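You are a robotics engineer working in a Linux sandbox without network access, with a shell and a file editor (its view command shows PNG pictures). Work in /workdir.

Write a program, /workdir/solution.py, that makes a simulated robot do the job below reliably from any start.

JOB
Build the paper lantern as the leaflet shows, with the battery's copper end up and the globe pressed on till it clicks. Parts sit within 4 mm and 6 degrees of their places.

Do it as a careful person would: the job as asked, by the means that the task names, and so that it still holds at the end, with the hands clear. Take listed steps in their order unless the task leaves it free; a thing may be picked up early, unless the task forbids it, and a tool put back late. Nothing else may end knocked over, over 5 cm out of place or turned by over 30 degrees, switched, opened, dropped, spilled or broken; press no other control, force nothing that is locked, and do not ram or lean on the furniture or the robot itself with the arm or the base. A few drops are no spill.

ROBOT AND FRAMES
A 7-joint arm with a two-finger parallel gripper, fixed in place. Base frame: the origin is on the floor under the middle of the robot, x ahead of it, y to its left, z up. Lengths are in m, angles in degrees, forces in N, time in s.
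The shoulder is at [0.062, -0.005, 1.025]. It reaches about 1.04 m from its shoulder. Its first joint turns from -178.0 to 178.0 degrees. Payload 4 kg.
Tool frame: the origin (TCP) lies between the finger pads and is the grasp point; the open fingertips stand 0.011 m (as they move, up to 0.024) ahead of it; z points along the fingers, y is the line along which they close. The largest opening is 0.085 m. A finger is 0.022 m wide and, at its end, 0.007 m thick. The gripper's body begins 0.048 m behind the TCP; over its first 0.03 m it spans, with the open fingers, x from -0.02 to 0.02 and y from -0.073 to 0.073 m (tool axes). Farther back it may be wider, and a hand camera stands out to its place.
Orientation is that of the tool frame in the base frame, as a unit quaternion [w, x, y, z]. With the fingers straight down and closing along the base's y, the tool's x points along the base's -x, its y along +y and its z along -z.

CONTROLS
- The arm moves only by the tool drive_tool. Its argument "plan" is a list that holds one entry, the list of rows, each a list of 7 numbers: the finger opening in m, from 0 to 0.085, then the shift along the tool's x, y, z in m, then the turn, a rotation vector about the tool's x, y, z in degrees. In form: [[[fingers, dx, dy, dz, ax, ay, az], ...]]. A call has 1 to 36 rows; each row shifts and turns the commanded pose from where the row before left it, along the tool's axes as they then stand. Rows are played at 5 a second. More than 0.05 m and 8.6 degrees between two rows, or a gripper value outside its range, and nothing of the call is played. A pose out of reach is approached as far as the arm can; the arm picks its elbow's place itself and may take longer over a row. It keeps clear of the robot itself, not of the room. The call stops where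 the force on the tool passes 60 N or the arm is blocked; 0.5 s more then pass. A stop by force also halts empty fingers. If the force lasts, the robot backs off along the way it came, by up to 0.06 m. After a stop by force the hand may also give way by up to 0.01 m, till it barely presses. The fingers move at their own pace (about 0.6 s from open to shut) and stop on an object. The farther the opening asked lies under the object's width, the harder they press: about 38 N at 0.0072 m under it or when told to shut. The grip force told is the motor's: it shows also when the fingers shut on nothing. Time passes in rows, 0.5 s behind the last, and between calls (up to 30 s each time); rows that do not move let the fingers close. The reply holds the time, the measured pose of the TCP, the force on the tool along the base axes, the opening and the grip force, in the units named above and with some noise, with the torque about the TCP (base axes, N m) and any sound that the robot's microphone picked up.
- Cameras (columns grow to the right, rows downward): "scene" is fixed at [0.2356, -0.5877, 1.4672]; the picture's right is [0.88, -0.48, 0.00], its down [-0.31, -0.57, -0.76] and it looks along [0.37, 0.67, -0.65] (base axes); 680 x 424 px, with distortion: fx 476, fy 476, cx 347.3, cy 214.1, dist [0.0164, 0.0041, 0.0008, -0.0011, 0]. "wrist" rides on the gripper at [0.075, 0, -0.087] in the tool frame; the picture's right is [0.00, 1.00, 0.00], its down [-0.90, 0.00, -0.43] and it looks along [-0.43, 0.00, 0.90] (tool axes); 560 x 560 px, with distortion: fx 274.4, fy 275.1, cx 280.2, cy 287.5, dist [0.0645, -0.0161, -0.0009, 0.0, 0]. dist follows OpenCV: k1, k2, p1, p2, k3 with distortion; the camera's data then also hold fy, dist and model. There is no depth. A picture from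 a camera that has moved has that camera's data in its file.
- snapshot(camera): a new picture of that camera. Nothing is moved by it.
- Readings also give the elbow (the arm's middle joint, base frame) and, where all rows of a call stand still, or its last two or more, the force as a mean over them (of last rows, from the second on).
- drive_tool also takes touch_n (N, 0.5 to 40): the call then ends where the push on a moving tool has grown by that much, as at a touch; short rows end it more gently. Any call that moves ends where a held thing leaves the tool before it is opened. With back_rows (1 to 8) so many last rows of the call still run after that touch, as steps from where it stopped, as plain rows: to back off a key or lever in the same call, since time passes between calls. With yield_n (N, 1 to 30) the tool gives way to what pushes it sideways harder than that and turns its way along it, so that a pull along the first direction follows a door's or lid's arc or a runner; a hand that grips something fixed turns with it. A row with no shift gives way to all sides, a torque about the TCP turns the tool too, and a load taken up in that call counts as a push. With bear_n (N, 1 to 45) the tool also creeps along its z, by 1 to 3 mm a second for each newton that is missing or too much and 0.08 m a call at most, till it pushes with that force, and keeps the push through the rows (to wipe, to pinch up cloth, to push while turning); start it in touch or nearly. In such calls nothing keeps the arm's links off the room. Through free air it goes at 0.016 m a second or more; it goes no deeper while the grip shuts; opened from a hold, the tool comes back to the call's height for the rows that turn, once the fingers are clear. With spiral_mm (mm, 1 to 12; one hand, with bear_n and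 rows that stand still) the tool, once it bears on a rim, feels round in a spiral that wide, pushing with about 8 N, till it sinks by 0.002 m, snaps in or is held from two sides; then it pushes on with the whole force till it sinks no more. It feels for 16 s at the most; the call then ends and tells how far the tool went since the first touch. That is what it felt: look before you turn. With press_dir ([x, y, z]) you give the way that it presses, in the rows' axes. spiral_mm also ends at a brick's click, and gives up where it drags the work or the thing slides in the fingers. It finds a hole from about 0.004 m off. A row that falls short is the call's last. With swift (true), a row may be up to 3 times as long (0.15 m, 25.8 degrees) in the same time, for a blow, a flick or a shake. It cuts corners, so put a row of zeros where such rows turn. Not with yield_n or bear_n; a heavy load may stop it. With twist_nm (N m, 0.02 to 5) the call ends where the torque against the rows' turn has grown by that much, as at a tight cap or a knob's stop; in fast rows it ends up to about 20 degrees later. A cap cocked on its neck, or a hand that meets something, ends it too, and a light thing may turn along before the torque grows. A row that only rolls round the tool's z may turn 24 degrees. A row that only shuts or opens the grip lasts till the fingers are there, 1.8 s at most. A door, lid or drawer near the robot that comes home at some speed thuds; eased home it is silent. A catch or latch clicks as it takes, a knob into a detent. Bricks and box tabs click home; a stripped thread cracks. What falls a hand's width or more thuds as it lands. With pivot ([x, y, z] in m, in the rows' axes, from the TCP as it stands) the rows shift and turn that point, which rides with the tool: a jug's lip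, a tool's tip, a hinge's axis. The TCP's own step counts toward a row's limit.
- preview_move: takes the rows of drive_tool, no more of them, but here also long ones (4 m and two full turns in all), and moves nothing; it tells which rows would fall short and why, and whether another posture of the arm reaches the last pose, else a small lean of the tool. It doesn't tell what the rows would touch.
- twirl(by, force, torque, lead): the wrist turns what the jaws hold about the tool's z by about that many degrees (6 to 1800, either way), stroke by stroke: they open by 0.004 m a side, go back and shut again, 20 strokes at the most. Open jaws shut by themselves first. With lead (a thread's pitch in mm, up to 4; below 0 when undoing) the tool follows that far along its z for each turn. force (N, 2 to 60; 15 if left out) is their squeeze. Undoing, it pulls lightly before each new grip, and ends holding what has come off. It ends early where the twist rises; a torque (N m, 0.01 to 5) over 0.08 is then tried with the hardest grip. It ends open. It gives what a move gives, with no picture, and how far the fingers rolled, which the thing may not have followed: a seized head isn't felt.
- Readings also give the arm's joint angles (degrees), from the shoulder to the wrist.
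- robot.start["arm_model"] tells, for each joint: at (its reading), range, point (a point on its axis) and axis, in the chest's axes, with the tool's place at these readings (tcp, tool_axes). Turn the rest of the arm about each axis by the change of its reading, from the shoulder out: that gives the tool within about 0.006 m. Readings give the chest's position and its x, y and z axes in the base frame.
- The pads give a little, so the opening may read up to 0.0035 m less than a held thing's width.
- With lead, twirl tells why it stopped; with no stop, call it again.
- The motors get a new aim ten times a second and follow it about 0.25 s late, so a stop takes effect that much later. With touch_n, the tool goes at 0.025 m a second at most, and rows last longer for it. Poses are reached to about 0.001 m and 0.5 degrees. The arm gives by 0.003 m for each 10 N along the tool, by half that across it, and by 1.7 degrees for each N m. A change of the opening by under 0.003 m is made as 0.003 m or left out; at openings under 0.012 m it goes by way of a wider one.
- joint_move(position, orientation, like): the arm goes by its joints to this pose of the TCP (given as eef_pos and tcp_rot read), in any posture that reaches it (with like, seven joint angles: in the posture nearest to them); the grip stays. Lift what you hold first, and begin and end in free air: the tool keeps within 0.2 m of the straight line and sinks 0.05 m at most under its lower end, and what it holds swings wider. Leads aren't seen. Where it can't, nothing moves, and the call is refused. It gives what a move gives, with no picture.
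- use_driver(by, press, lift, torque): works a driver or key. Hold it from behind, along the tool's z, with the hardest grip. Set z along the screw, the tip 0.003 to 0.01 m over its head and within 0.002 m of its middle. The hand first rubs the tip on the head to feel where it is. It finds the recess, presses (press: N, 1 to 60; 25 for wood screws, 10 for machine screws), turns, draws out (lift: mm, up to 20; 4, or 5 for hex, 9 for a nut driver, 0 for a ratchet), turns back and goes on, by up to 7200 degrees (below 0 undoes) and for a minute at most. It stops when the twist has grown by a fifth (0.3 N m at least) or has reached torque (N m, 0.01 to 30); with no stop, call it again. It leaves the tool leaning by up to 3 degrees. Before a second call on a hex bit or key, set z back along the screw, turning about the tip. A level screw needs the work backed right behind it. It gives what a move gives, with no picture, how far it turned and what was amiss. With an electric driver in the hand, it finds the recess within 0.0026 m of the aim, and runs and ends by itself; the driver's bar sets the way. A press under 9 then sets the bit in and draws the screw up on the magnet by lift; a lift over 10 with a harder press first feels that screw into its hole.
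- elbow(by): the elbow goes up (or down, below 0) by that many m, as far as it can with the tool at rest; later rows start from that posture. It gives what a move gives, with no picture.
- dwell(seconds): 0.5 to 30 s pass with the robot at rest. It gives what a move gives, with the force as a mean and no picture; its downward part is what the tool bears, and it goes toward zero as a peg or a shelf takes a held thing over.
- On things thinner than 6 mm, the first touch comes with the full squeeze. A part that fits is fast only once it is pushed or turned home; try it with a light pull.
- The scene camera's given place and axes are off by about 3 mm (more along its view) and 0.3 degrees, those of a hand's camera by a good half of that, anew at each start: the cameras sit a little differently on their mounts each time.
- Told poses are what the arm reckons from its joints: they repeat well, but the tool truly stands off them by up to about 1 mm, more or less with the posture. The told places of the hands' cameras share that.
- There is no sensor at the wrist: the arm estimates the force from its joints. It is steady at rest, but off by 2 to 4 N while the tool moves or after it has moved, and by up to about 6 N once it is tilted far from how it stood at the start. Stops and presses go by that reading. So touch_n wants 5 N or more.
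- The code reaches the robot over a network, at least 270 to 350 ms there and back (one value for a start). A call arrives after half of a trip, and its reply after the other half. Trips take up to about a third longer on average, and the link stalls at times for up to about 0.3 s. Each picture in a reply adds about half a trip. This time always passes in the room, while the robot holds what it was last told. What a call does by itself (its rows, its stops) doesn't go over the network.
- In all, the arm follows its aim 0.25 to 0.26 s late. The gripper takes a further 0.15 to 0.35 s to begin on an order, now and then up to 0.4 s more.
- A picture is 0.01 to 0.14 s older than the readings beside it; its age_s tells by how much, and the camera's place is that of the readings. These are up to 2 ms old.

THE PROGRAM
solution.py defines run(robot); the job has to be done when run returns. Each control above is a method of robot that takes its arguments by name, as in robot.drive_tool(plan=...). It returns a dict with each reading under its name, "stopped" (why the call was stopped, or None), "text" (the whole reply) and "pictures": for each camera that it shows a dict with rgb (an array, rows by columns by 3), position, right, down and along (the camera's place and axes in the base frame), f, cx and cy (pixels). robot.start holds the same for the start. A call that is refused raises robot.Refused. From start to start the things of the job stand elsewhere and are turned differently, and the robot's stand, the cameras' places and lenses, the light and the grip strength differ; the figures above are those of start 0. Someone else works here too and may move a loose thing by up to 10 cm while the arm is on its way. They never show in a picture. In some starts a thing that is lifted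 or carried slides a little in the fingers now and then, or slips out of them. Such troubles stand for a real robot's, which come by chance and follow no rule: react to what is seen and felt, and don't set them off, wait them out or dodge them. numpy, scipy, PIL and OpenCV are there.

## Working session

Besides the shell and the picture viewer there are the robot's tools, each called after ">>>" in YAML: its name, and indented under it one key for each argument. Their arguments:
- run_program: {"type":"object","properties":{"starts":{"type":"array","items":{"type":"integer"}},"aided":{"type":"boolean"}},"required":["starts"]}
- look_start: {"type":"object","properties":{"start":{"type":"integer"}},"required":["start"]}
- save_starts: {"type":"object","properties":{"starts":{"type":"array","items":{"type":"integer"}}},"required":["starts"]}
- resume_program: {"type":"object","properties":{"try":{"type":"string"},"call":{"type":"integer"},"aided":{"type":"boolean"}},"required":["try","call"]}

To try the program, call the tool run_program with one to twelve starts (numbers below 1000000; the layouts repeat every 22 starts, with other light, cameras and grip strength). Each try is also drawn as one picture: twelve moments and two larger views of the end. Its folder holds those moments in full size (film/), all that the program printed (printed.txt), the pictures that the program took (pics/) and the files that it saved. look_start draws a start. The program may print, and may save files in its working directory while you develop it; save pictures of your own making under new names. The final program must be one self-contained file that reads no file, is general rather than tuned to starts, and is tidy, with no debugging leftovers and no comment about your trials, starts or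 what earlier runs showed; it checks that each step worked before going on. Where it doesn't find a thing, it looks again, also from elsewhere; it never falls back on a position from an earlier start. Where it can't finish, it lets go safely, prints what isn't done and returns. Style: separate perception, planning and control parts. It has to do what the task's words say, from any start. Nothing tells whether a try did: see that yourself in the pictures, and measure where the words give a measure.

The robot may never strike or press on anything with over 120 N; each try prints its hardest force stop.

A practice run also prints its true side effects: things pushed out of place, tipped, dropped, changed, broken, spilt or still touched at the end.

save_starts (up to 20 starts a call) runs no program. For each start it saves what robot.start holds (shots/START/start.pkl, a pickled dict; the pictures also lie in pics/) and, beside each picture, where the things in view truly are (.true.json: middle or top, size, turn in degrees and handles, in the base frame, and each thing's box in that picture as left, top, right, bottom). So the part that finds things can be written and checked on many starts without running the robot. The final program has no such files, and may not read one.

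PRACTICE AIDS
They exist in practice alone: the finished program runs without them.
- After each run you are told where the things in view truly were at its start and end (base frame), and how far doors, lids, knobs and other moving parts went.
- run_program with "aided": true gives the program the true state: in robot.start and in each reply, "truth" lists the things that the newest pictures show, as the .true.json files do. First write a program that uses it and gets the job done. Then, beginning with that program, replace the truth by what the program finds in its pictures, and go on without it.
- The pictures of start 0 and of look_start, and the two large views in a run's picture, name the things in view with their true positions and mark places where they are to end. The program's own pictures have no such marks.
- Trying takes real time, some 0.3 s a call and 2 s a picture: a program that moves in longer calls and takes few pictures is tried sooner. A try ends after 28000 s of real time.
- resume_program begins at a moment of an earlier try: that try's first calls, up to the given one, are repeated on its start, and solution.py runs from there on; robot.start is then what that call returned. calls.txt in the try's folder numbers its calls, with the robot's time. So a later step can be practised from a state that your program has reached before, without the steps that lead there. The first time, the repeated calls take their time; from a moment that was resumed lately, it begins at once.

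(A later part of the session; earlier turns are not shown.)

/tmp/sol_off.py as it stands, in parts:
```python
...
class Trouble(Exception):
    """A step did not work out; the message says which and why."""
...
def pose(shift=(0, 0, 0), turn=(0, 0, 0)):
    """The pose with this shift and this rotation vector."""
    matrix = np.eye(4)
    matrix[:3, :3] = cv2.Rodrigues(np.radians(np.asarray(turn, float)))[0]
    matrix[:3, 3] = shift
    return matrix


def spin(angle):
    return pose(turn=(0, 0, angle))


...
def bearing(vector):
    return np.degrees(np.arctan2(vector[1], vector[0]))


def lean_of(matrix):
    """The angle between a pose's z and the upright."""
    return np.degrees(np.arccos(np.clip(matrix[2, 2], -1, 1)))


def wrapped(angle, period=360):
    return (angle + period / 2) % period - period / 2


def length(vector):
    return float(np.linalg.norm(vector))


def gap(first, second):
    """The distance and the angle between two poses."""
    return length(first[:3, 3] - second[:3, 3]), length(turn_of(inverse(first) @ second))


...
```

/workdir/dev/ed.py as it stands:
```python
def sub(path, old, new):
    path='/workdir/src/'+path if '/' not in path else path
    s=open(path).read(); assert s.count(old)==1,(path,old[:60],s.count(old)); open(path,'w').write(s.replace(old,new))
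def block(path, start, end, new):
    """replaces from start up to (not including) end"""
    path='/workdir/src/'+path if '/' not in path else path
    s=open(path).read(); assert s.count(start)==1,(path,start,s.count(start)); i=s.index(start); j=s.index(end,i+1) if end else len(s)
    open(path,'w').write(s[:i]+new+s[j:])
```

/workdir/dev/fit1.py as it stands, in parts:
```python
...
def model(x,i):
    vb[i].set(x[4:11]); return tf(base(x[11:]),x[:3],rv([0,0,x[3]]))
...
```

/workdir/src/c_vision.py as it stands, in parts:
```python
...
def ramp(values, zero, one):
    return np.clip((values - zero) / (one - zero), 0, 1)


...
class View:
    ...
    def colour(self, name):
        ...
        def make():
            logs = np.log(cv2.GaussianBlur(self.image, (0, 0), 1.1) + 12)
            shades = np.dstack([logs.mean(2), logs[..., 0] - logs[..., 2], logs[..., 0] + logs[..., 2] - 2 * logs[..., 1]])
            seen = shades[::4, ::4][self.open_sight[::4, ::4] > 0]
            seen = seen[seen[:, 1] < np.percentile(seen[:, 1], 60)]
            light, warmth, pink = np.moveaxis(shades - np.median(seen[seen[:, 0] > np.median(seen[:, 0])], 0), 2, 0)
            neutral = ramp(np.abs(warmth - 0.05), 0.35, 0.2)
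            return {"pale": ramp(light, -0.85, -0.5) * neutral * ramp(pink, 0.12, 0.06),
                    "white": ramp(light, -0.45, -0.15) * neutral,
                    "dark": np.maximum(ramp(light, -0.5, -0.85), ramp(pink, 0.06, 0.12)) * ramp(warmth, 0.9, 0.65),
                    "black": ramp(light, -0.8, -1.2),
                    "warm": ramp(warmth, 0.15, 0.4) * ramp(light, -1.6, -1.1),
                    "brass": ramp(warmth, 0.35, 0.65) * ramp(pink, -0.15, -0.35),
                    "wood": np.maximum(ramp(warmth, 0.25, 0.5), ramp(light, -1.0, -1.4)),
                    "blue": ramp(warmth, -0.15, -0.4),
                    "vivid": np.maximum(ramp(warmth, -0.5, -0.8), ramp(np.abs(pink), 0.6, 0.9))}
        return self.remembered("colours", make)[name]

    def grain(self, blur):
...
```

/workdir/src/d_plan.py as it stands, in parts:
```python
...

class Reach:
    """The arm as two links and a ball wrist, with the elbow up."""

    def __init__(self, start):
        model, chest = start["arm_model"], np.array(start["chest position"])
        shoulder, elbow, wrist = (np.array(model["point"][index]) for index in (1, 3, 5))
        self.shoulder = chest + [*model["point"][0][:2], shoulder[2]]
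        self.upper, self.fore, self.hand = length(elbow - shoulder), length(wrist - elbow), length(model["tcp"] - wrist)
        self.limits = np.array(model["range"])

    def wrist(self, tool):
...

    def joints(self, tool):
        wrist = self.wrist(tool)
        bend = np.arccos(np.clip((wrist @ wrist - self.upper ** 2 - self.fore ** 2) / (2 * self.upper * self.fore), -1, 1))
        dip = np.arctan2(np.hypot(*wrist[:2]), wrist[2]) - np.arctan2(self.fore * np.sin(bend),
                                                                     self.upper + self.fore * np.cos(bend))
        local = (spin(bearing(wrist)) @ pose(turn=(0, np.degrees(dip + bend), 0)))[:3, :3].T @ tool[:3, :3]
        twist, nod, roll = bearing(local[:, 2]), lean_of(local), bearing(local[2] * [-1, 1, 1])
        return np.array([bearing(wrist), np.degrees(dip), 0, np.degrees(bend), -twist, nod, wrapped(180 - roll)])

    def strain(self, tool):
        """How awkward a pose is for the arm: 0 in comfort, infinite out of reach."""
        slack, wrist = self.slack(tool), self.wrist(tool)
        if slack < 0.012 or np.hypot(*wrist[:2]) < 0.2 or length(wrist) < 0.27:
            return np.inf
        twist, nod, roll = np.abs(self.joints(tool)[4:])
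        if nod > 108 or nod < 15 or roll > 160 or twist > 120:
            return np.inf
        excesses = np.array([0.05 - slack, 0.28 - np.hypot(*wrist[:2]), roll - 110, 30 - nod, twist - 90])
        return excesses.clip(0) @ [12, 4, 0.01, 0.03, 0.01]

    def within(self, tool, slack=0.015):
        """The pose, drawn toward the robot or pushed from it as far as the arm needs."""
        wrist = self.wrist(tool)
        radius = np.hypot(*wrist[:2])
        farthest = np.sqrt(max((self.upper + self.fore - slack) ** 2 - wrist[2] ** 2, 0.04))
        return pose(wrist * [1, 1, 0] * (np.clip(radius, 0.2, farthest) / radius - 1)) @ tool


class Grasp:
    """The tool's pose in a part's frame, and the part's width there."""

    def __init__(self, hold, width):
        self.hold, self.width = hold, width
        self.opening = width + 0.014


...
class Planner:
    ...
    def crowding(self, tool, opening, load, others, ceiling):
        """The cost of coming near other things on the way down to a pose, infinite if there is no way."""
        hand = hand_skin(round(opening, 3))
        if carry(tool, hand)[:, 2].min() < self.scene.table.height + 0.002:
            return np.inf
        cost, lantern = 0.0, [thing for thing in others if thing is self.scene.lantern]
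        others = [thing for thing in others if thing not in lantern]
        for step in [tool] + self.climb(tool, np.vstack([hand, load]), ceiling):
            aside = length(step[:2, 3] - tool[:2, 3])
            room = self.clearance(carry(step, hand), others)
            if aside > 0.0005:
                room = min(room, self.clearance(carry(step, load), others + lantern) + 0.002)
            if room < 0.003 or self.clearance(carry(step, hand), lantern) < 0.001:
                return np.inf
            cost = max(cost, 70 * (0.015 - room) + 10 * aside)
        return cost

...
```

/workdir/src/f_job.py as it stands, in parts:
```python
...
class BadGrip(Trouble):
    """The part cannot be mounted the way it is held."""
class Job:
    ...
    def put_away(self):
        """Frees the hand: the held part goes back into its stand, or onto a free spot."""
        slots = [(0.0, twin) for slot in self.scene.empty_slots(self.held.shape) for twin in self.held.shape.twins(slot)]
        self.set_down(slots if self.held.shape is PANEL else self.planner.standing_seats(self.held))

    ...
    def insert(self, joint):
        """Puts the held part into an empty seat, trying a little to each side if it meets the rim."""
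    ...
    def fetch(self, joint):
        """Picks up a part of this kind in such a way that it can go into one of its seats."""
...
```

```bash
cd /workdir && cat src/f_job.py
```

```text
# ======================================================================================
# The job
# ======================================================================================

OVERVIEW = [((0.43, 0.33, 1.12), 20, 10), ((0.56, 0.26, 1.08), 35, 22), ((0.58, 0.04, 1.08), 0, 22),
            ((0.54, -0.18, 1.08), -30, 20), ((0.43, -0.18, 1.10), -10, 0), ((0.45, 0.05, 1.10), 0, -5)]
SECOND_LOOK = [((0.52, 0.36, 1.08), -50, 5), ((0.66, 0.20, 1.08), -40, 12), ((0.68, -0.02, 1.08), 50, 12),
               ((0.64, -0.22, 1.08), 40, 10), ((0.48, -0.32, 1.08), 30, 5), ((0.46, 0.0, 1.08), 0, -8)]
ROUND_THE_BASE = [(0.21, -135, -10), (0.22, -45, 25), (0.24, 45, 10), (0.26, 135, -10)]     # height, turn, tilt
HOPS = np.array([(0, 0), (0, 0), (0.8, 0), (-0.8, 0), (0, 0.8), (0, -0.8), (0, 0), (1.6, 0), (-1.6, 0), (0.8, 0.8),
                 (-0.8, -0.8), (-0.8, 0.8), (0.8, -0.8), (0, 1.6), (0, -1.6), (2.4, 0), (-2.4, 0)]) * MM
HOVER = 0.016                           # how far over its seat's rim a part is held for lining up
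SETBACKS = 5                            # how often the mounting of one part may go wrong


class BadGrip(Trouble):
    """The part cannot be mounted the way it is held."""


class Job:
    """Builds the lantern step by step, looking before and after each."""

    def __init__(self, robot):
        self.arm, self.reach, self.scene = Arm(robot), Reach(robot.start), Scene()
        self.planner = Planner(self.reach, self.scene)
        self.held = self.grasp = None       # the part in the fingers, placed in the tool frame, and how it was taken
        self.has_clicked = False

    # ---- looking ----

    def survey(self):
        """Finds the table and the base, calibrates the camera on the base, and finds all the other things."""
        first = pointing(*OVERVIEW[0])
        self.arm.jump(first, self.reach.joints(first))
        for stations in (OVERVIEW, SECOND_LOOK, OVERVIEW):
            views = self.look_from(pointing(*station) for station in stations)
            base, score = search(BASE, views, Table(views, ROUGH_TABLE))
            if score < SURE:
                continue
            outward = bearing(base.place - self.reach.shoulder)
            close = self.look_from(pointing(base.place + UP * height, outward + turn, tilt) for height, turn, tilt in ROUND_THE_BASE)
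            base = calibrate(self.arm.camera, base, views + close)
            if min(edge_match(base, [view])[0] for view in close) > SURE:
                self.scene.begin(Table(views + close, base.place[2]), base)
                return self.take_stock(views + close)
        raise Trouble("the base is not to be found")

    def take_stock(self, views=None):
        """Looks over the whole table, and again from elsewhere while a part is missing."""
        if not self.held:
            self.arm.grip(0.085)
        views = views or self.look_from(pointing(*station) for station in OVERVIEW)
        self.scene.update(views)
        self.scene.seek(views, self.held)
        if self.scene.lacking(self.held):
            self.scene.seek(self.look_from(pointing(*station) for station in SECOND_LOOK), self.held)

    def look(self):
        """Takes a picture, and notes how the held part now lies in the fingers."""
        self.arm.anchor()
        view = self.arm.look()
        if self.held:
            self.check_grip()
            fit, score, has_slid = fit_held(self.held, inverse(self.grasp.hold), view)
            if score > SURE:
                self.held = fit
                if has_slid:
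                    self.grasp.hold = inverse(fit.pose)
            view.cover(self.held)
        return view

    def look_from(self, tools):
        views = []
        for tool in tools:
            self.travel(self.reach.within(tool, 0.03))
            views.append(self.look())
        return views

    def look_at(self, place, turns, height=0.3):
        return self.look_from(self.planner.viewpoint(place, turn, height) for turn in turns)

    def study(self, part):
        """Refits a loose part, any way round, in close pictures from two sides."""
        if not self.scene.confirm(part, self.look_at(part.middle, (-50, 50)), any_way_round=True):
            raise Trouble(f"the {part.shape.name} is no longer where it was")

    def sight(self, thing):
        """Refits a thing in a new picture, if that shows enough of it."""
        view = self.look()
        if view.shows(thing) and not self.scene.confirm(thing, [view]):
            raise Trouble(f"the {thing.shape.name} is no longer where it was")
        return view

    def check_grip(self):
        if self.held and self.arm.opening < self.grasp.width - 0.0042:
            name, self.held = self.held.shape.name, None
            raise Trouble(f"the {name} is not in the fingers")

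    # ---- moving ----

    def glide(self, path, rest=3):
        """Follows a path through free air."""
        arrived = self.arm.follow(path, rest)
        self.check_grip()
        if not arrived:
            raise Trouble("the arm did not get to where it was going")

    def travel(self, target, toward=None):
        """Goes over all things to a pose. Before a long way down toward a thing, it looks whether that is still there."""
        arm, body = self.arm, hand_skin(round(max(self.arm.opening, self.arm.width), 3))
        if self.held:
            body = np.vstack([body, self.held.skin()])
        if arm.swivel > (60 if self.held else 35):
            self.glide(self.planner.climb(arm.aim, body, self.planner.ceiling() + 0.07), 1)
            arm.jump(arm.aim, self.reach.joints(arm.aim))
        across, down = self.planner.route(arm.aim, self.reach.within(target), body)
        if toward and len(down) > 3:
            self.glide(across)
            self.sight(toward)
            across = []
        self.glide(across + down)

    def rise(self, height, step=0.01):
        self.glide(line(self.arm.aim, self.reach.within(raised(self.arm.aim, height)), step, 6))

    def close_in(self, thing, hold, opening):
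        """Brings the open fingers round a thing, looking from above it and again before they shut."""
        arm = self.arm
        arm.grip(opening)
        self.travel(raised(thing.pose @ hold, 0.04), thing)
        self.sight(thing)
        arm.move(self.reach.within(raised(thing.pose @ hold, 0.036)), rest=1)
        if not arm.move(thing.pose @ hold, 0.005, rest=2, touch_n=9):
            self.rise(0.02)
            raise Trouble(f"the fingers met something on the way to the {thing.shape.name}")
        self.sight(thing)
        if gap(arm.aim, thing.pose @ hold)[0] > 0.0008:
            arm.move(thing.pose @ hold, 0.002, 2, rest=2)

    def take(self, part, grasp):
        """Picks up a loose part."""
        arm = self.arm
        self.close_in(part, grasp.hold, grasp.opening)
        arm.grip(0.0)
        off = twist_of(inverse(part.pose @ grasp.hold) @ arm.pose) * [1, 0, 1, 0, 1, 0]     # the pads centre the rest
        grasp.hold = grasp.hold @ pose(off[:3], off[3:])
        self.held, self.grasp = part.at(inverse(grasp.hold)), grasp
        self.scene.loose.remove(part)
        self.check_grip()
        self.rise(0.03, 0.008)
        if part.shape not in RACKS:         # it shows best against the bare table
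            self.look()
            grasp.hold = inverse(self.held.pose)

    def release(self):
        self.arm.grip(self.grasp.opening)
        self.held = None
        self.rise(0.04)

    def choose_seat(self, seats):
        grasp = Grasp(inverse(self.held.pose), self.grasp.width)
        seat = self.planner.best_seat(self.held, grasp, seats, self.planner.ceiling())[1]
        if seat is None:
            raise BadGrip(f"the {self.held.shape.name} cannot be put in place as it is held")
        return seat

    def set_down(self, seats):
        """Puts the held part down at one of these (cost, pose) seats, and lets go once it is felt to stand there."""
        arm, seat = self.arm, self.choose_seat(seats)
        self.travel(raised(seat @ inverse(self.held.pose), 0.035))
        self.look()
        tool = seat @ inverse(self.held.pose)
        arm.move(raised(tool, 0.032), 0.005, 2, rest=2)
        touched = not (arm.move(raised(tool, 0.008), 0.004, touch_n=7) and arm.move(raised(tool, -0.008), 0.001, touch_n=5))
        self.check_grip()
        if not touched or arm.pose[2, 3] > tool[2, 3] + 0.008:
            self.rise(0.03)
            raise Trouble(f"the {self.held.shape.name} does not come to stand where it should")
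        part = self.held.at(seat)
        self.scene.loose.append(part)
        self.release()
        self.sight(part)
        return part

    def put_away(self):
        """Frees the hand: the held part goes back into its stand, or onto a free spot."""
        slots = [(0.0, twin) for slot in self.scene.empty_slots(self.held.shape) for twin in self.held.shape.twins(slot)]
        self.set_down(slots if self.held.shape is PANEL else self.planner.standing_seats(self.held))

    def stand_up(self, part):
        """Sets a lying part upright on a free spot; where that cannot be done at once, it is first laid elsewhere."""
        for _ in range(3):
            for seats_for in (self.planner.standing_seats, self.planner.lying_seats):
                seats = seats_for(part)
                grasp = self.planner.transfer(part, seats)
                if grasp:
                    self.take(part, grasp)
                    part = self.set_down(seats)
                    break
            if part.is_upright:
                return part
            if not grasp:
                break
            self.study(part)
        raise Trouble(f"there is no way to stand the {part.shape.name} up")

    def draw_near(self):
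        """Slides the base, by the holder in its socket, to where the arm reaches over it."""
        arm, scene, holder = self.arm, self.scene, self.scene.built(HOLDER)[0]
        target = self.planner.building_place()
        if gap(target, scene.lantern.pose)[0] < 0.012:
            return
        self.grasp = self.planner.transfer(holder.at(scene.lantern.pose @ holder.pose), [(0, target @ holder.pose)])
        if self.grasp is None:
            raise Trouble("the base is out of reach")
        hold = holder.pose @ self.grasp.hold
        self.close_in(scene.lantern, hold, self.grasp.opening)
        arm.grip(0.0)
        arm.move(target @ hold, 0.005, 2, rest=2, touch_n=20)
        reached = arm.pose @ inverse(hold)
        scene.lantern.pose = pose((*reached[:2, 3], scene.table.height), (0, 0, bearing(reached[:, 0])))
        self.release()
        self.sight(scene.lantern)

    # ---- building ----

    def open_seats(self, joint):
        """The empty seats of this kind of part as (cost, pose) in the base frame, with all their equal turns."""
        return [(0.0, twin) for seat in self.scene.open_seats(joint) for twin in joint.shape.twins(self.scene.lantern.pose @ seat)]

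    def sight_seat(self, joint, seat):
        """Refits the lantern, and the posts if they guide the part, in a new picture."""
        view = self.sight(self.scene.lantern)
        if joint.guide is POST:
            for post in self.scene.guides(joint, seat):
                self.scene.confirm_member(post, [view])

    def line_up(self, joint, seat, hop):
        """Brings the held part just over its seat by sight; returns the tool's pose with the part seated."""
        arm, scene = self.arm, self.scene
        for _ in range(4):
            if joint.shape is FRAME:        # it hides the lantern
                self.look()
            else:
                self.sight_seat(joint, seat)
            tool = scene.mouth(joint, seat) @ inverse(self.held.pose)
            distance, angle = gap(arm.aim, raised(tool, joint.depth + HOVER))
            if distance < 0.0025 and angle < 1.5:
                break
            self.glide(line(arm.aim, self.reach.within(raised(tool, joint.depth + HOVER)), 0.004, 2))
        tool = pose(spin(bearing(tool[:, 1]) + 90)[:3, :2] @ hop) @ tool
        if arm.move(raised(tool, joint.depth + 0.004), 0.003, rest=3, touch_n=9):
            arm.anchor()
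        return tool

    def lower(self, joint, tool):
        """Lets the lined-up part down into its seat. False if it is held up at the rim or on the way."""
        arm = self.arm
        for height, step in ((joint.depth - 0.004, 0.0012), (joint.depth - 0.012, 0.002), (0.003, 0.004), (-0.003, 0.001)):
            if height < arm.aim[2, 3] - tool[2, 3] - 0.001 and (height > 0.002 or step < 0.002):
                if not arm.move(raised(tool, height), step, rest=2, touch_n=7) or arm.lag > 0.0015:
                    break
        self.check_grip()
        return arm.pose[2, 3] - tool[2, 3] < min(0.007 + joint.depth / 20, joint.depth - 0.0035)

    def insert(self, joint):
        """Puts the held part into an empty seat, trying a little to each side if it meets the rim."""
        arm, lantern = self.arm, self.scene.lantern
        seat = inverse(lantern.pose) @ self.choose_seat(self.open_seats(joint))

        def over_seat():
            return raised(lantern.pose @ seat @ inverse(self.held.pose), joint.depth + HOVER)

        if joint.shape is FRAME:
            self.travel(raised(over_seat() @ pose((-0.11, 0, 0)), 0.02))
            self.sight_seat(joint, seat)
        self.travel(over_seat(), lantern)
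        for hop in HOPS:
            tool = self.line_up(joint, seat, hop)
            if self.lower(joint, tool):
                arm.move(raised(arm.aim, max(0.0, arm.lag - 0.001)), 0.004, rest=1)
                return seat
            self.glide(line(arm.aim, self.reach.within(raised(tool, joint.depth + HOVER)), 0.005, 6))
        raise BadGrip(f"the {joint.shape.name} does not go in")

    def press(self, globe):
        """Pushes on the globe's top with the fingertips, harder and harder. False if it does not click."""
        arm, lantern = self.arm, self.scene.lantern

        def touching():
            return pointing(carry(lantern.pose @ globe.seat, GLOBE.top + UP * fingertip(0.02)), bearing(arm.aim[:, 1]) + 90)

        self.travel(raised(touching(), 0.04))
        arm.grip(0.02)
        self.sight(lantern)
        tool = touching()
        self.glide(line(arm.aim, raised(tool, 0.014), 0.005, 2))
        arm.anchor()
        arm.move(raised(tool, 0.011), 0.002, rest=1)
        arm.move(raised(tool, -0.006), 0.002, touch_n=5)
        for _ in range(14):
            drift = (arm.pose - tool)[:3, 3] * [1, 1, 0]
            arm.move(pose(-drift / 2) @ raised(arm.aim, -0.003), 0.001, rest=2)
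            if arm.clicked or arm.force[2] > 42:
                break
        clicked = arm.clicked
        arm.move(raised(tool, 0.008), 0.006, 2)
        self.glide(line(arm.aim, raised(tool, 0.03), 0.006, 2))
        return clicked

    def inspect(self, member):
        """Checks that a part sits in its place, if need be from the sides. If not, it no longer counts as built."""
        scene, views = self.scene, [self.look()]
        for turns in ((), (-60, 60)):
            views += self.look_at(scene.lantern.place, turns, 0.34)
            is_home, perched = scene.judge(member, views) if scene.confirm(scene.lantern, views) else (False, None)
            if is_home:
                return
        scene.lantern.shape.members.remove(member)
        scene.loose += [perched] if perched else []
        raise Trouble(f"the {member.shape.name} is not seen in its place")

    def fetch(self, joint):
        """Picks up a part of this kind in such a way that it can go into one of its seats."""
        scene = self.scene
        if not scene.waiting(joint.shape):
            raise Trouble(f"the {joint.shape.name} is not to be found")
        part = min(scene.waiting(joint.shape), key=lambda thing: length(thing.place - self.reach.shoulder))
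        if not part.is_upright:
            self.study(part)
            part = self.stand_up(part)
        if joint.shape is GLOBE:
            self.draw_near()
        if joint.shape is POST:
            self.study(part)
        grasp = self.planner.transfer(part, self.open_seats(joint))
        if grasp is None:
            raise Trouble(f"there is no way to bring the {part.shape.name} to its seat")
        self.take(part, grasp)

    def mount(self, joint):
        """Brings one part of this kind into the lantern and lets go of it."""
        if not self.held:
            self.fetch(joint)
        seat = self.insert(joint)
        self.scene.lantern.shape.members.append(Member(joint.shape, seat))
        self.release()

    def click_on(self, globe):
        """Presses the globe home. If it does not click, it counts as loose, to be put on anew."""
        self.has_clicked = self.has_clicked or self.press(globe) or self.press(globe)
        if not self.has_clicked:
            self.scene.lantern.shape.members.remove(globe)
            self.scene.loose.append(globe.at(self.scene.lantern.pose @ globe.seat))
            raise Trouble("the globe does not click")

    def persist(self, joint):
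        """Adds one more part of this kind to the lantern and checks it, taking stock anew after each setback."""
        count, trouble = len(self.scene.built(joint.shape)), None
        for _ in range(SETBACKS + 1):
            try:
                if trouble:
                    self.take_stock()
                if self.held and isinstance(trouble, BadGrip):
                    self.put_away()
                if len(self.scene.built(joint.shape)) == count:
                    self.mount(joint)
                member = self.scene.built(joint.shape)[-1]
                if joint.shape is GLOBE:
                    self.click_on(member)
                return self.inspect(member)
            except Trouble as setback:
                trouble = setback
        raise trouble

    def build(self):
        self.survey()
        for joint in LEAFLET:
            while self.scene.open_seats(joint):
                self.persist(joint)
        views = self.look_at(self.scene.lantern.place, (-50, 50), 0.38)
        self.scene.confirm(self.scene.lantern, views)
        for member in self.scene.built(FRAME) + self.scene.built(LID):
            if not self.scene.judge(member, views)[0]:
                raise Trouble(f"the {member.shape.name} is not seen in its place at the end")

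    def give_up(self):
        """Lets go of what is held, on the table, and takes the hand clear."""
        with contextlib.suppress(Trouble):
            if self.held:
                self.put_away()
        with contextlib.suppress(Trouble):
            if self.held:
                place = self.planner.free_spots(self.held, 0.0)[0][1]
                self.travel(pointing(place + UP * 0.2, bearing(place - self.reach.shoulder)))
                self.arm.move(raised(self.arm.aim, -0.19), 0.005, touch_n=6)
                self.release()
        with contextlib.suppress(Trouble):
            self.travel(pointing(*OVERVIEW[-1]))


def run(robot):
    job = Job(robot)
    try:
        job.build()
        print("The lantern is built.")
    except Trouble as trouble:
        job.give_up()
        missing = [joint.shape.name for joint in LEAFLET for _ in job.scene.open_seats(joint)]
        print(f"Not finished, since {trouble}. Not in place: {', '.join(missing) or 'see above'}.")
```

```bash
cd /workdir && cat dev/ed.py dev/build.sh dev/x_log.py dev/x_resume.py dev/s.sh; cat dev/off.py | head -70
```

```text
def sub(path, old, new):
    path='/workdir/src/'+path if '/' not in path else path
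    s=open(path).read(); assert s.count(old)==1,(path,old[:60],s.count(old)); open(path,'w').write(s.replace(old,new))
def block(path, start, end, new):
    """replaces from start up to (not including) end"""
    path='/workdir/src/'+path if '/' not in path else path
    s=open(path).read(); assert s.count(start)==1,(path,start,s.count(start)); i=s.index(start); j=s.index(end,i+1) if end else len(s)
    open(path,'w').write(s[:i]+new+s[j:])
#!/bin/bash
# usage: build.sh [extra files appended for development]
cd /workdir; cat src/[a-z]_*.py "$@" > solution.py; python3 -m py_compile solution.py


# ---- development only ----
import pickle, time, traceback, sys
np.set_printoptions(precision=2, suppress=True, linewidth=200)
_LOG = open('dbg.txt', 'w', buffering=1); _calls = []; _state = dict(t=0, pic=0, truth=None)
def dbg(*a): print(f"[{len(_calls)} t{_state['t']:.0f} p{_state['pic']}]", *a, file=_LOG)
def tw(m): return twist_of(m) * [1e3, 1e3, 1e3, 1, 1, 1]
class Recorder:
    def __init__(self, robot): self.robot, self.start, self.Refused = robot, robot.start, robot.Refused
    def __getattr__(self, name):
        def call(**kw):
            try: r = getattr(self.robot, name)(**kw)
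            except self.Refused as e:
                _calls.append((name, kw, str(e))); dbg('REFUSED', name, e); raise
            _calls.append((name, kw, r)); _state['t'] = r.get('t', _state['t'])
            if name == 'snapshot': _state['pic'] += 1; _state['truth'] = r.get('truth')
            else:
                odd = [l for l in r['text'].split('\n') if any(w in l.lower() for w in ('sound', 'click', 'thud', 'left the', 'reach', 'heard'))]
                if r['stopped'] and 'as much as was asked' not in r['stopped'] or odd: dbg('   stop:', (r['stopped'] or '')[:100], 'z', r['eef_pos'][2], *[o[:150] for o in odd])
            return r
        return call
def _wrap(owner, name, show):
    old = getattr(owner, name) if owner else globals()[name]
    def new(*a, **k):
        t0 = time.time(); r = old(*a, **k); s = show(r, *a, **k)
        if s is not None: dbg(name, s, f'({time.time()-t0:.0f}s)' if time.time() - t0 > 3 else '')
        return r
    setattr(owner, name, new) if owner else globals().__setitem__(name, new)
def _tool(T): return f"{T[:3,3].round(3).tolist()} head {bearing(T[:,1])+90:.0f} tilt {180-lean_of(T):.0f}"
_wrap(None, 'search', lambda r, sh, *a, **k: f"{sh.name} {r[1]:.2f} " + (f"{r[0].middle.round(3).tolist()} lean {lean_of(r[0].pose):.0f}" if r[0] else '') if r[1] < 0.5 or _state['pic'] > 10 else None)
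_wrap(None, 'calibrate', lambda r, c, t, v: f"{tw(c.error)} z {r.place[2]:.4f} {edge_match(r,v)}")
_wrap(None, 'find_bottles', lambda r, *a: [b.place[:2].round(3).tolist() for b in r])
def _ov(tag, v, things, others=(), size=450, pad=16):
    uv = np.vstack([v.outline(t, others)[1] for t in things])
    if not len(uv): return
    c = (uv.min(0) + uv.max(0)) / 2; h = (uv.max(0) - uv.min(0)).max() / 2 + pad
    k = size / (2 * h); M = np.array([[k, 0, -k * (c[0] - h)], [0, k, -k * (c[1] - h)]])
    im = cv2.warpAffine(v.image.astype(np.uint8)[..., ::-1].copy(), M, (size, size), flags=cv2.INTER_CUBIC)
    for p in uv @ M[:, :2].T + M[:, 2]: cv2.circle(im, tuple((p * 16).astype(int).tolist()), 14, (0, 255, 0), -1, cv2.LINE_AA, 4)
    cv2.imwrite(f"ov_{_state['pic']:03d}_{tag.replace(' ','')}.jpg", im)
def _m(m): return ' '.join(f'{x:.1f}' for x in tw(m))
def _fit(tag, r, p, v, others=(), world=None):
    _ov(tag + p.shape.name, v[-1], [world or r[0]], others)
    d = gap(p.pose, r[0].pose); _state.setdefault('scores', {}).setdefault(tag + p.shape.name, []).append(round(float(r[1]), 2))
    if d[0] > 0.0012 or d[1] > 1.2 or r[1] < 0.5: return f"{p.shape.name} {r[1]:.2f} moved {_m(inverse(p.pose)@r[0].pose)}"
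def _held(r, h, e, v):
    _state.setdefault('held', []).append((_state['pic'], h.shape.name, e.copy(), r[0].pose.copy(), r[1], r[2]))
    _ov('held' + h.shape.name, v, [r[0].at(v.tool @ r[0].pose)]); _state.setdefault('scores', {}).setdefault('held' + h.shape.name, []).append(round(float(r[1]), 2))
    d = r[0].pose @ inverse(e); p = pose((0, 0, 0.012))
    if r[2] or r[1] < 0.5: return f"{h.shape.name} {r[1]:.2f} by {_m(inverse(p) @ d @ p)}" + ' SLID' * int(r[2])
_wrap(None, 'fit_held', _held)
_wrap(None, 'fit_standing', lambda r, p, v, o, *a, **k: _fit('', r, p, v, o) if len(v) < 5 or r[1] < 0.45 else None)
_wrap(None, 'fit_resting', lambda r, p, v, o: _fit('', r, p, v, o))
def _member(r, s, m, v):
    rest = Thing(BASE.holding(x for x in s.lantern.shape.members if x is not m), s.lantern.pose); t = m.at(s.lantern.pose @ m.pose)
    caller = sys._getframe(2).f_code.co_name
    if caller != 'sight_seat' or not r:
        _ov('member' + m.shape.name, v[-1], [t], [rest])
        return f"{m.shape.name} {bool(r)} {edge_match(t, v, [rest])[0]:.2f} {_m(inverse(m.seat) @ m.pose)}"
_wrap(None, 'fit_perched', lambda r, p, v, o: f"{p.shape.name} {r[1]:.2f} {_m(inverse(p.pose) @ r[0].pose)}")
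_wrap(Scene, 'judge', lambda r, s, m, v: None if r[0] else f"{m.shape.name} NOT HOME {r[1] is not None}")
_wrap(Scene, 'confirm_member', _member)
_wrap(Job, 'lower', lambda r, s, j, t: f"{j.shape.name} {r} at {_m(inverse(t) @ s.arm.pose)} F {s.arm.force}")
_wrap(Job, 'press', lambda r, s, t: f"{r}")
_wrap(Arm, 'jump', lambda r, s, *a: f"{s.joints}" if _state['pic'] else None)
_wrap(Planner, 'transfer', lambda r, s, p, *a, **k: f"{p.shape.name} " + (_tool(p.pose @ r.hold) if r else 'NONE'))
_wrap(Planner, 'building_place', lambda r, s, *a: f"{s.scene.lantern.place.round(3).tolist()} by {tw(inverse(s.scene.lantern.pose)@r)} span {length((r[:3,3]-s.reach.shoulder)[:2]):.3f}")
_wrap(Job, 'choose_seat', lambda r, s, *a: _tool(r @ inverse(s.held.pose)))
_wrap(Arm, 'grip', lambda r, s, w: f"{s.opening*1e3:.1f}" if w == 0 else None)
_oldinit = Trouble.__init__
Trouble.__init__ = lambda self, *a: (dbg('TROUBLE', *a), _oldinit(self, *a))[1]
_run = run
def run(robot):
    t0 = time.time()
    try: _run(Recorder(robot))
    except Exception: dbg(traceback.format_exc()); print(traceback.format_exc()[-400:])
    finally:
        dbg('end', round(time.time() - t0), {k: min(v) for k, v in _state.get('scores', {}).items()})
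        if type(robot).__name__ != 'Replay':
            for c in _calls:
                if c[0] == 'snapshot':
                    for p in c[2]['pictures'].values(): p['rgb'] = cv2.imencode('.png', p['rgb'])[1]
            pickle.dump(dict(start=robot.start, calls=_calls, held=_state.get('held')), open('log.pkl', 'wb'))


_oldseek = Scene.seek
def _seek(self, views, held):
    if not self.loose and not self.lantern.shape.members:
        for joint in LEAFLET:
            for seat in joint.seats:
                self.seek_in_seat(Member(joint.shape, seat), views)
            if self.open_seats(joint): break
        self.loose = []
        dbg('resumed with', [m.shape.name for m in self.lantern.shape.members])
    _oldseek(self, views, held)
Scene.seek = _seek
_oldsurvey = Job.survey
def _survey(self):
    self.arm.grip(0.085); self.arm.move(raised(self.arm.aim, max(0.0, 1.05 - self.arm.aim[2, 3])))
    _oldsurvey(self); self.has_clicked = bool(self.scene.built(GLOBE))
Job.survey = _survey
_run2 = run
def run(robot):
    if not robot.start['pictures'].get('wrist'):
        robot.start['pictures'] = robot.snapshot(camera='wrist')['pictures']
    if 'arm_model' not in robot.start: dbg('no arm model', list(robot.start))
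    _run2(robot)
#!/bin/bash
# s.sh RUN START [n]: the unusual lines of a run's log
grep -vE "calibrate|find_bottles|grip [0-9]|choose_seat|transfer [a-z ]* \[|(lower [a-z ]*|press) True|confirm_member [a-z ]* True|building_place|heard: snap|fit_perched|fit_standing post|confirm_member post False|jump|\] end " /workdir/runs/$1_start$2/dbg.txt | cut -c1-${4:-150} | head -${3:-30}
import pickle,sys,time,numpy as np,cv2,subprocess,glob,importlib.util
sys.path.insert(0,'/workdir/dev')
from mont import mont
src=''.join(open(f).read() for f in sorted(glob.glob('/workdir/src/[a-z]_*.py')))
open('/tmp/sol_off.py','w').write(src)
exec(compile(src,'/tmp/sol_off.py','exec'),globals())
np.set_printoptions(precision=3,suppress=True,linewidth=170)
NAMES={'lantern base':BASE,'lamp holder':HOLDER,'battery':BATTERY,'top frame':FRAME,'lantern lid':LID,'grooved post':POST,'paper panel':PANEL,'lamp globe':GLOBE}
def true_things(truth):
    out=[]
    for t in truth:
        if t['name'] in NAMES and t['name']!='lamp globe':
            out.append(Thing(NAMES[t['name']],pose([*t['centre'][:2],t['foot_top_z'][0]],(0,0,t['yaw']))))
    return out
def load(s,run='007'):
    d=pickle.load(open(f'/workdir/runs/{run}_start{s}/log.pkl','rb'))
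    cam=Camera(d['log'][0]['pic'],d['log'][0]['pose'])
    views=[View(l['pic'],cam,l['pose'],l['opening']) for l in d['log']]
    truth={}
    for tr in [l['truth'] for l in d['log']]+[d['start']['truth']]:
        for t in tr or []:
            truth.setdefault((t['name'],tuple(np.round(t['centre'],2))),t)
    return cam,views,list(truth.values()),d
def overlay(v,things,size=400,pad=14,others=(),whole=False,dots=True):
    px=[v.outline(t,others)[1] for t in things]; uv=np.vstack(px)
    if len(uv)==0: return np.zeros((size,size,3),np.uint8)
    c=(uv.min(0)+uv.max(0))/2; h=(uv.max(0)-uv.min(0)).max()/2+pad
    if whole: c=np.array([280,280]);h=280
    k=size/(2*h); M=np.array([[k,0,-k*(c[0]-h)],[0,k,-k*(c[1]-h)]])
    im=cv2.warpAffine(np.clip(v.image,0,255).astype(np.uint8)[...,::-1].copy(),M,(size,size),flags=cv2.INTER_CUBIC)
    if dots:
        for p in uv@M[:,:2].T+M[:,2]: cv2.circle(im,tuple((p*16).astype(int).tolist()),15,(0,255,0),-1,cv2.LINE_AA,4)
    return im

import os
def P(r):
    w,x,y,z=r['tcp_rot']; return pose(r['eef_pos'],np.degrees(Rotation.from_quat([x,y,z,w]).as_rotvec()))
class Run:
    """views of a logged run, with the calibrated camera; view(k) counts pictures from 1"""
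    def __init__(s,name):
        s.dir=f'/workdir/runs/{name}'; s.d=pickle.load(open(s.dir+'/log.pkl','rb')); s.shots=[]; last=s.d['start']
        for i,(n,kw,r) in enumerate(s.d['calls']):
            if n=='snapshot': s.shots.append((r,last,i))
            elif not isinstance(r,str): last=r
        s.cam=Camera(s.d['start']['pictures']['wrist'],P(s.d['start']))
        f=s.dir+'/cal.pkl'
        if not os.path.exists(f):
            vs=[s.view(k) for k in range(1,11)]; base=search(BASE,vs[:6],Table(vs[:6],0.74))[0]; base=calibrate(s.cam,base,vs)
            pickle.dump((s.cam.told,s.cam.drift,s.cam.error,base.pose),open(f,'wb'))
        s.cam.told,s.cam.drift,s.cam.error,s.base=pickle.load(open(f,'rb'))
        t=[t for t in s.truth(7) or [] if t['name']=='lantern base']
        s.bias=np.r_[s.base[:2,3]-t[0]['centre'][:2],s.base[2,3]-0.74] if t else np.zeros(3)
    def view(s,k):
        r,last,i=s.shots[k-1]; p=r['pictures']['wrist']
        return View(dict(p,rgb=cv2.imdecode(p['rgb'],1)),s.cam,P(last),last['opening'])
    def truth(s,k): return s.shots[k-1][0].get('truth')
    def reading(s,k): return s.shots[k-1][1]
```

```bash
cd /workdir && cat dev/dry.py; ls; ls runs 2>/dev/null | tail -30; df -h . | tail -1; free -m
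```

```text
exec(open('/workdir/dev/off.py').read())
import json
from multiprocessing import Pool
def scene_of(n):
    st=pickle.load(open(f'/workdir/shots/{n}/start.pkl','rb')); th={}
    for c in ('wrist','scene'):
        for t in json.load(open(f'/workdir/shots/{n}/pics/000_{c}.true.json'))['things']: th[t['name'],tuple(t['centre'])]=t
    S=Scene(); T=Table.__new__(Table); T.height=0.74; Area.__init__(T,grid((0.25,1.1),(-0.7,0.7))); names=set()
    for t in th.values():
        at=pose([*t['centre'][:2],0.74],(0,0,t['yaw'])); nm=t['name']; names.add(nm)
        if nm=='lantern base': S.begin(T,Thing(BASE,at))
        elif 'stand' in nm: S.stands.append(Thing(POST_STAND if 'post' in nm else PANEL_STAND,at))
        elif 'bottle' in nm: S.bottles.append(Thing(BOTTLE,at))
        elif nm=='lamp globe': S.loose.append(Thing(GLOBE,at@GLOBE.rests[1]))
        elif nm in NAMES and NAMES[nm] not in RACKS: S.loose.append(Thing(NAMES[nm],at))
    for sh in RACKS: S.loose+=[Thing(sh,s) for s in S.empty_slots(sh)]
    S.footprints=np.vstack([t.skin() for t in S.things()])
    return S,Planner(Reach(st),S)
def tilt(m): return f'{180-lean_of(m):.0f}'
def job(a):
    n,head,full=a; S,Pl=scene_of(n); out=[f'{n}/{head} span {length((S.lantern.place-Pl.reach.shoulder)[:2]):.2f}']; t0=time.time()
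    if S.lacking(): out.append('lack '+','.join(s.name for s in S.lacking()))
    for g in S.waiting(GLOBE): g.pose=pose([*g.middle[:2],0.74],(0,0,head))@GLOBE.rests[1]
    def move(part,seats):
        g=Pl.transfer(part,seats)
        if not g: return None
        S.loose.remove(part); c,seat=Pl.best_seat(part,g,seats,Pl.ceiling()); return seat,f'{tilt(part.pose@g.hold)}>{tilt(seat@g.hold)}'+(f'c{c:.1f}' if c>2.5 else '')
    for j in LEAFLET[:7 if full else 3]:
        out.append('|'+j.shape.name[:3])
        while S.open_seats(j) and S.waiting(j.shape):
            part=min(S.waiting(j.shape),key=lambda t:length(t.place-Pl.reach.shoulder))
            for _ in range(3):
                if lean_of(part.pose)<10: break
                for f in (Pl.standing_seats,Pl.lying_seats):
                    seats=f(part); r=move(part,seats)
                    if r: break
                    out.append(f'no{len(seats)}')
                if not r: return ' '.join(out)+' FAIL'
                part=part.at(r[0]); S.loose.append(part); out.append(r[1])
            if j.shape is GLOBE:
                tg=Pl.building_place(); out.append(f'slide{gap(tg,S.lantern.pose)[0]:.2f}to{length((tg[:3,3]-Pl.reach.shoulder)[:2]):.3f}')
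                h=S.built(HOLDER)
                if h and not Pl.transfer(h[0].at(S.lantern.pose@h[0].pose),[(0,tg@h[0].pose)]): out.append('NOSLIDE')
                S.lantern.pose=tg
            r=move(part,[(0,t) for s in S.open_seats(j) for t in j.shape.twins(S.lantern.pose@s)])
            if not r: return ' '.join(out)+' FAIL'
            S.lantern.shape.members.append(Member(j.shape,inverse(S.lantern.pose)@r[0])); out.append(r[1])
    return ' '.join(out)+f' {time.time()-t0:.0f}s'
if __name__=='__main__':
    cv2.setNumThreads(1)
    with Pool(2) as p:
        for r in p.imap(job,eval(sys.argv[1])): print(r,flush=True)
__pycache__
dev
pics
runs
shots
solution.py
src
start0
012_start22
012_start23
013_start23
013_start24
013_start25
013_start26
013_start27
013_start28
014_start26
015_start26
016_start25
017_start23
017_start24
017_start25
017_start26
017_start27
017_start28
018_start26
019_start29
019_start30
019_start31
019_start32
019_start33
019_start34
019_start35
019_start36
019_start37
019_start38
019_start39
019_start40
/dev/vda        252G  4.2G   78G   6% /
               total        used        free      shared  buff/cache   available
Mem:            3984         343        3137          13         734        3641
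Swap:              0           0           0
```

```bash
cd /workdir && cat > /tmp/e1.py <<'EOF'
import sys; sys.path.insert(0,'/workdir/dev')
from ed import *
block('d_plan.py','    def joints(self, tool):','    def strain(self, tool):','''    def forearm(self, tool):
        """The forearm's frame (z along it), and the angles of the joints that lead up to it."""
        wrist = self.wrist(tool)
        bend = np.arccos(np.clip((wrist @ wrist - self.upper ** 2 - self.fore ** 2) / (2 * self.upper * self.fore), -1, 1))
        dip = np.arctan2(np.hypot(*wrist[:2]), wrist[2]) - np.arctan2(self.fore * np.sin(bend),
                                                                     self.upper + self.fore * np.cos(bend))
        frame = spin(bearing(wrist)) @ pose(turn=(0, np.degrees(dip + bend), 0))
        return frame[:3, :3], [bearing(wrist), np.degrees(dip), 0, np.degrees(bend)]

    def joints(self, tool):
        frame, angles = self.forearm(tool)
        local = frame.T @ tool[:3, :3]
        twist, nod, roll = bearing(local[:, 2]), lean_of(local), bearing(local[2] * [-1, 1, 1])
        return np.array([*angles, -twist, nod, wrapped(180 - roll)])

''')
block('d_plan.py','    def within(self, tool, slack=0.015):','class Grasp:','''    def within(self, tool, slack=0.015):
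        """The pose, tilted outward, drawn toward the robot or pushed from it as far as the arm needs."""
        for _ in range(30):
            if self.joints(tool)[5] < MOST_NOD + 1:
                break
            axis = np.cross(tool[:3, 2], self.forearm(tool)[0][:, 2]) @ tool[:3, :3]
            tool = tool @ pose(turn=axis / length(axis))
        wrist = self.wrist(tool)
        radius = np.hypot(*wrist[:2])
        farthest = np.sqrt(max((self.upper + self.fore - slack) ** 2 - wrist[2] ** 2, 0.04))
        return pose(wrist * [1, 1, 0] * (np.clip(radius, 0.2, farthest) / radius - 1)) @ tool


''')
sub('d_plan.py','if nod > 108 or','if nod > MOST_NOD or')
sub('d_plan.py','''class Reach:
''','''MOST_NOD = 108                          # how far the hand is bent against the forearm at the most


class Reach:
''')
sub('d_plan.py',"        self.limits = np.array(model[\"range\"])\n","")
sub('d_plan.py','''            aside = length(step[:2, 3] - tool[:2, 3])
''','''            aside = length(step[:2, 3] - tool[:2, 3]) + 0.002 * gap(step, tool)[1]
''')
sub('d_plan.py','''    """The tool's pose in a part's frame, and the part's width there."""

    def __init__(self, hold, width):
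        self.hold, self.width = hold, width
''','''    """The tool's pose in a part's frame, the part's width there, and whether it is meant to be mounted like this."""

    def __init__(self, hold, width):
        self.hold, self.width, self.is_for_mounting = hold, width, False
''')
block('f_job.py','class BadGrip','class Job:','')
sub('f_job.py','''        if seat is None:
            raise BadGrip(f"the''','''        if seat is None:
            self.grasp.is_for_mounting = False
            raise Trouble(f"the''')
sub('f_job.py','''        raise BadGrip(f"the {joint.shape.name} does not go in")''','''        self.grasp.is_for_mounting = False
        raise Trouble(f"the {joint.shape.name} does not go in")''')
sub('f_job.py','''            raise Trouble(f"there is no way to bring the {part.shape.name} to its seat")
''','''            raise Trouble(f"there is no way to bring the {part.shape.name} to its seat")
        grasp.is_for_mounting = True
''')
sub('f_job.py','''        if not self.held:
            self.fetch(joint)
''','''        if self.held and not self.grasp.is_for_mounting:
            self.put_away()
        if not self.held:
            self.fetch(joint)
''')
sub('f_job.py','''                if self.held and isinstance(trouble, BadGrip):
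                    self.put_away()
''','')
# memory
sub('c_vision.py','''            return {"pale": ramp''','''            fits = {"pale": ramp''')
sub('c_vision.py','''ramp(np.abs(pink), 0.6, 0.9))}
''','''ramp(np.abs(pink), 0.6, 0.9))}
            return {colour: layer.astype(np.float16) for colour, layer in fits.items()}
''')
EOF
python3 /tmp/e1.py && grep -n "limits\|BadGrip" src/*.py dev/x_*.py; sed -i 's/GLOBE.rests\[1\]/GLOBE.stances[1].attitudes[0]/g' dev/dry.py && cat dev/t28.py && python3 dev/t28.py 019_start33
```

```text
exec(open('/workdir/dev/off.py').read())
import resource
def mem(): return resource.getrusage(resource.RUSAGE_SELF).ru_maxrss//1024
R=Run(sys.argv[1]); print('loaded',mem()); t0=time.time()
vs=[R.view(i) for i in range(1,11)]; b=search(BASE,vs[:6],Table(vs[:6],0.74)); print('base',mem(),round(time.time()-t0))
sc=Scene(); sc.begin(Table(vs,R.base[2,3]),Thing(BASE,R.base)); sc.update(vs); print('update',mem()); sc.seek(vs,None); print('seek',mem(),round(time.time()-t0),[s.name for s in sc.lacking()])
def size(x): return sum(size(v) for v in x.values()) if isinstance(x,dict) else x.nbytes
print({k:size(v)//1000000 for k,v in vs[0].cache.items()},vs[0].image.nbytes,vs[0].light.nbytes)
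loaded 315
base 315 3
update 351
seek 401 31 []
{'open sight': 1, 'colours': 5, ('grain', 0.5): 2, ('grain', 1.2): 2, ('grain', 2.4): 2} 3763200 3763200
```

```bash
cd /workdir && dev/build.sh dev/x_log.py && timeout 550 python3 dev/dry.py "[(11,200,0),(7,30,1)]"
```

```text
11/200 span 0.64 |hol 0>0 |bat 15>15 |glo no144 0>0c2.6 35>65c3.5 slide0.08to0.560 0>0 14s
7/30 span 0.67 lack panel |hol 0>0 |bat 0>0 |glo no120 0>0 50>50 slide0.11to0.564 0>0 |pos 0>0 0>0 0>0 0>0 |pan |top 0>0 |lid 0>0 16s
```

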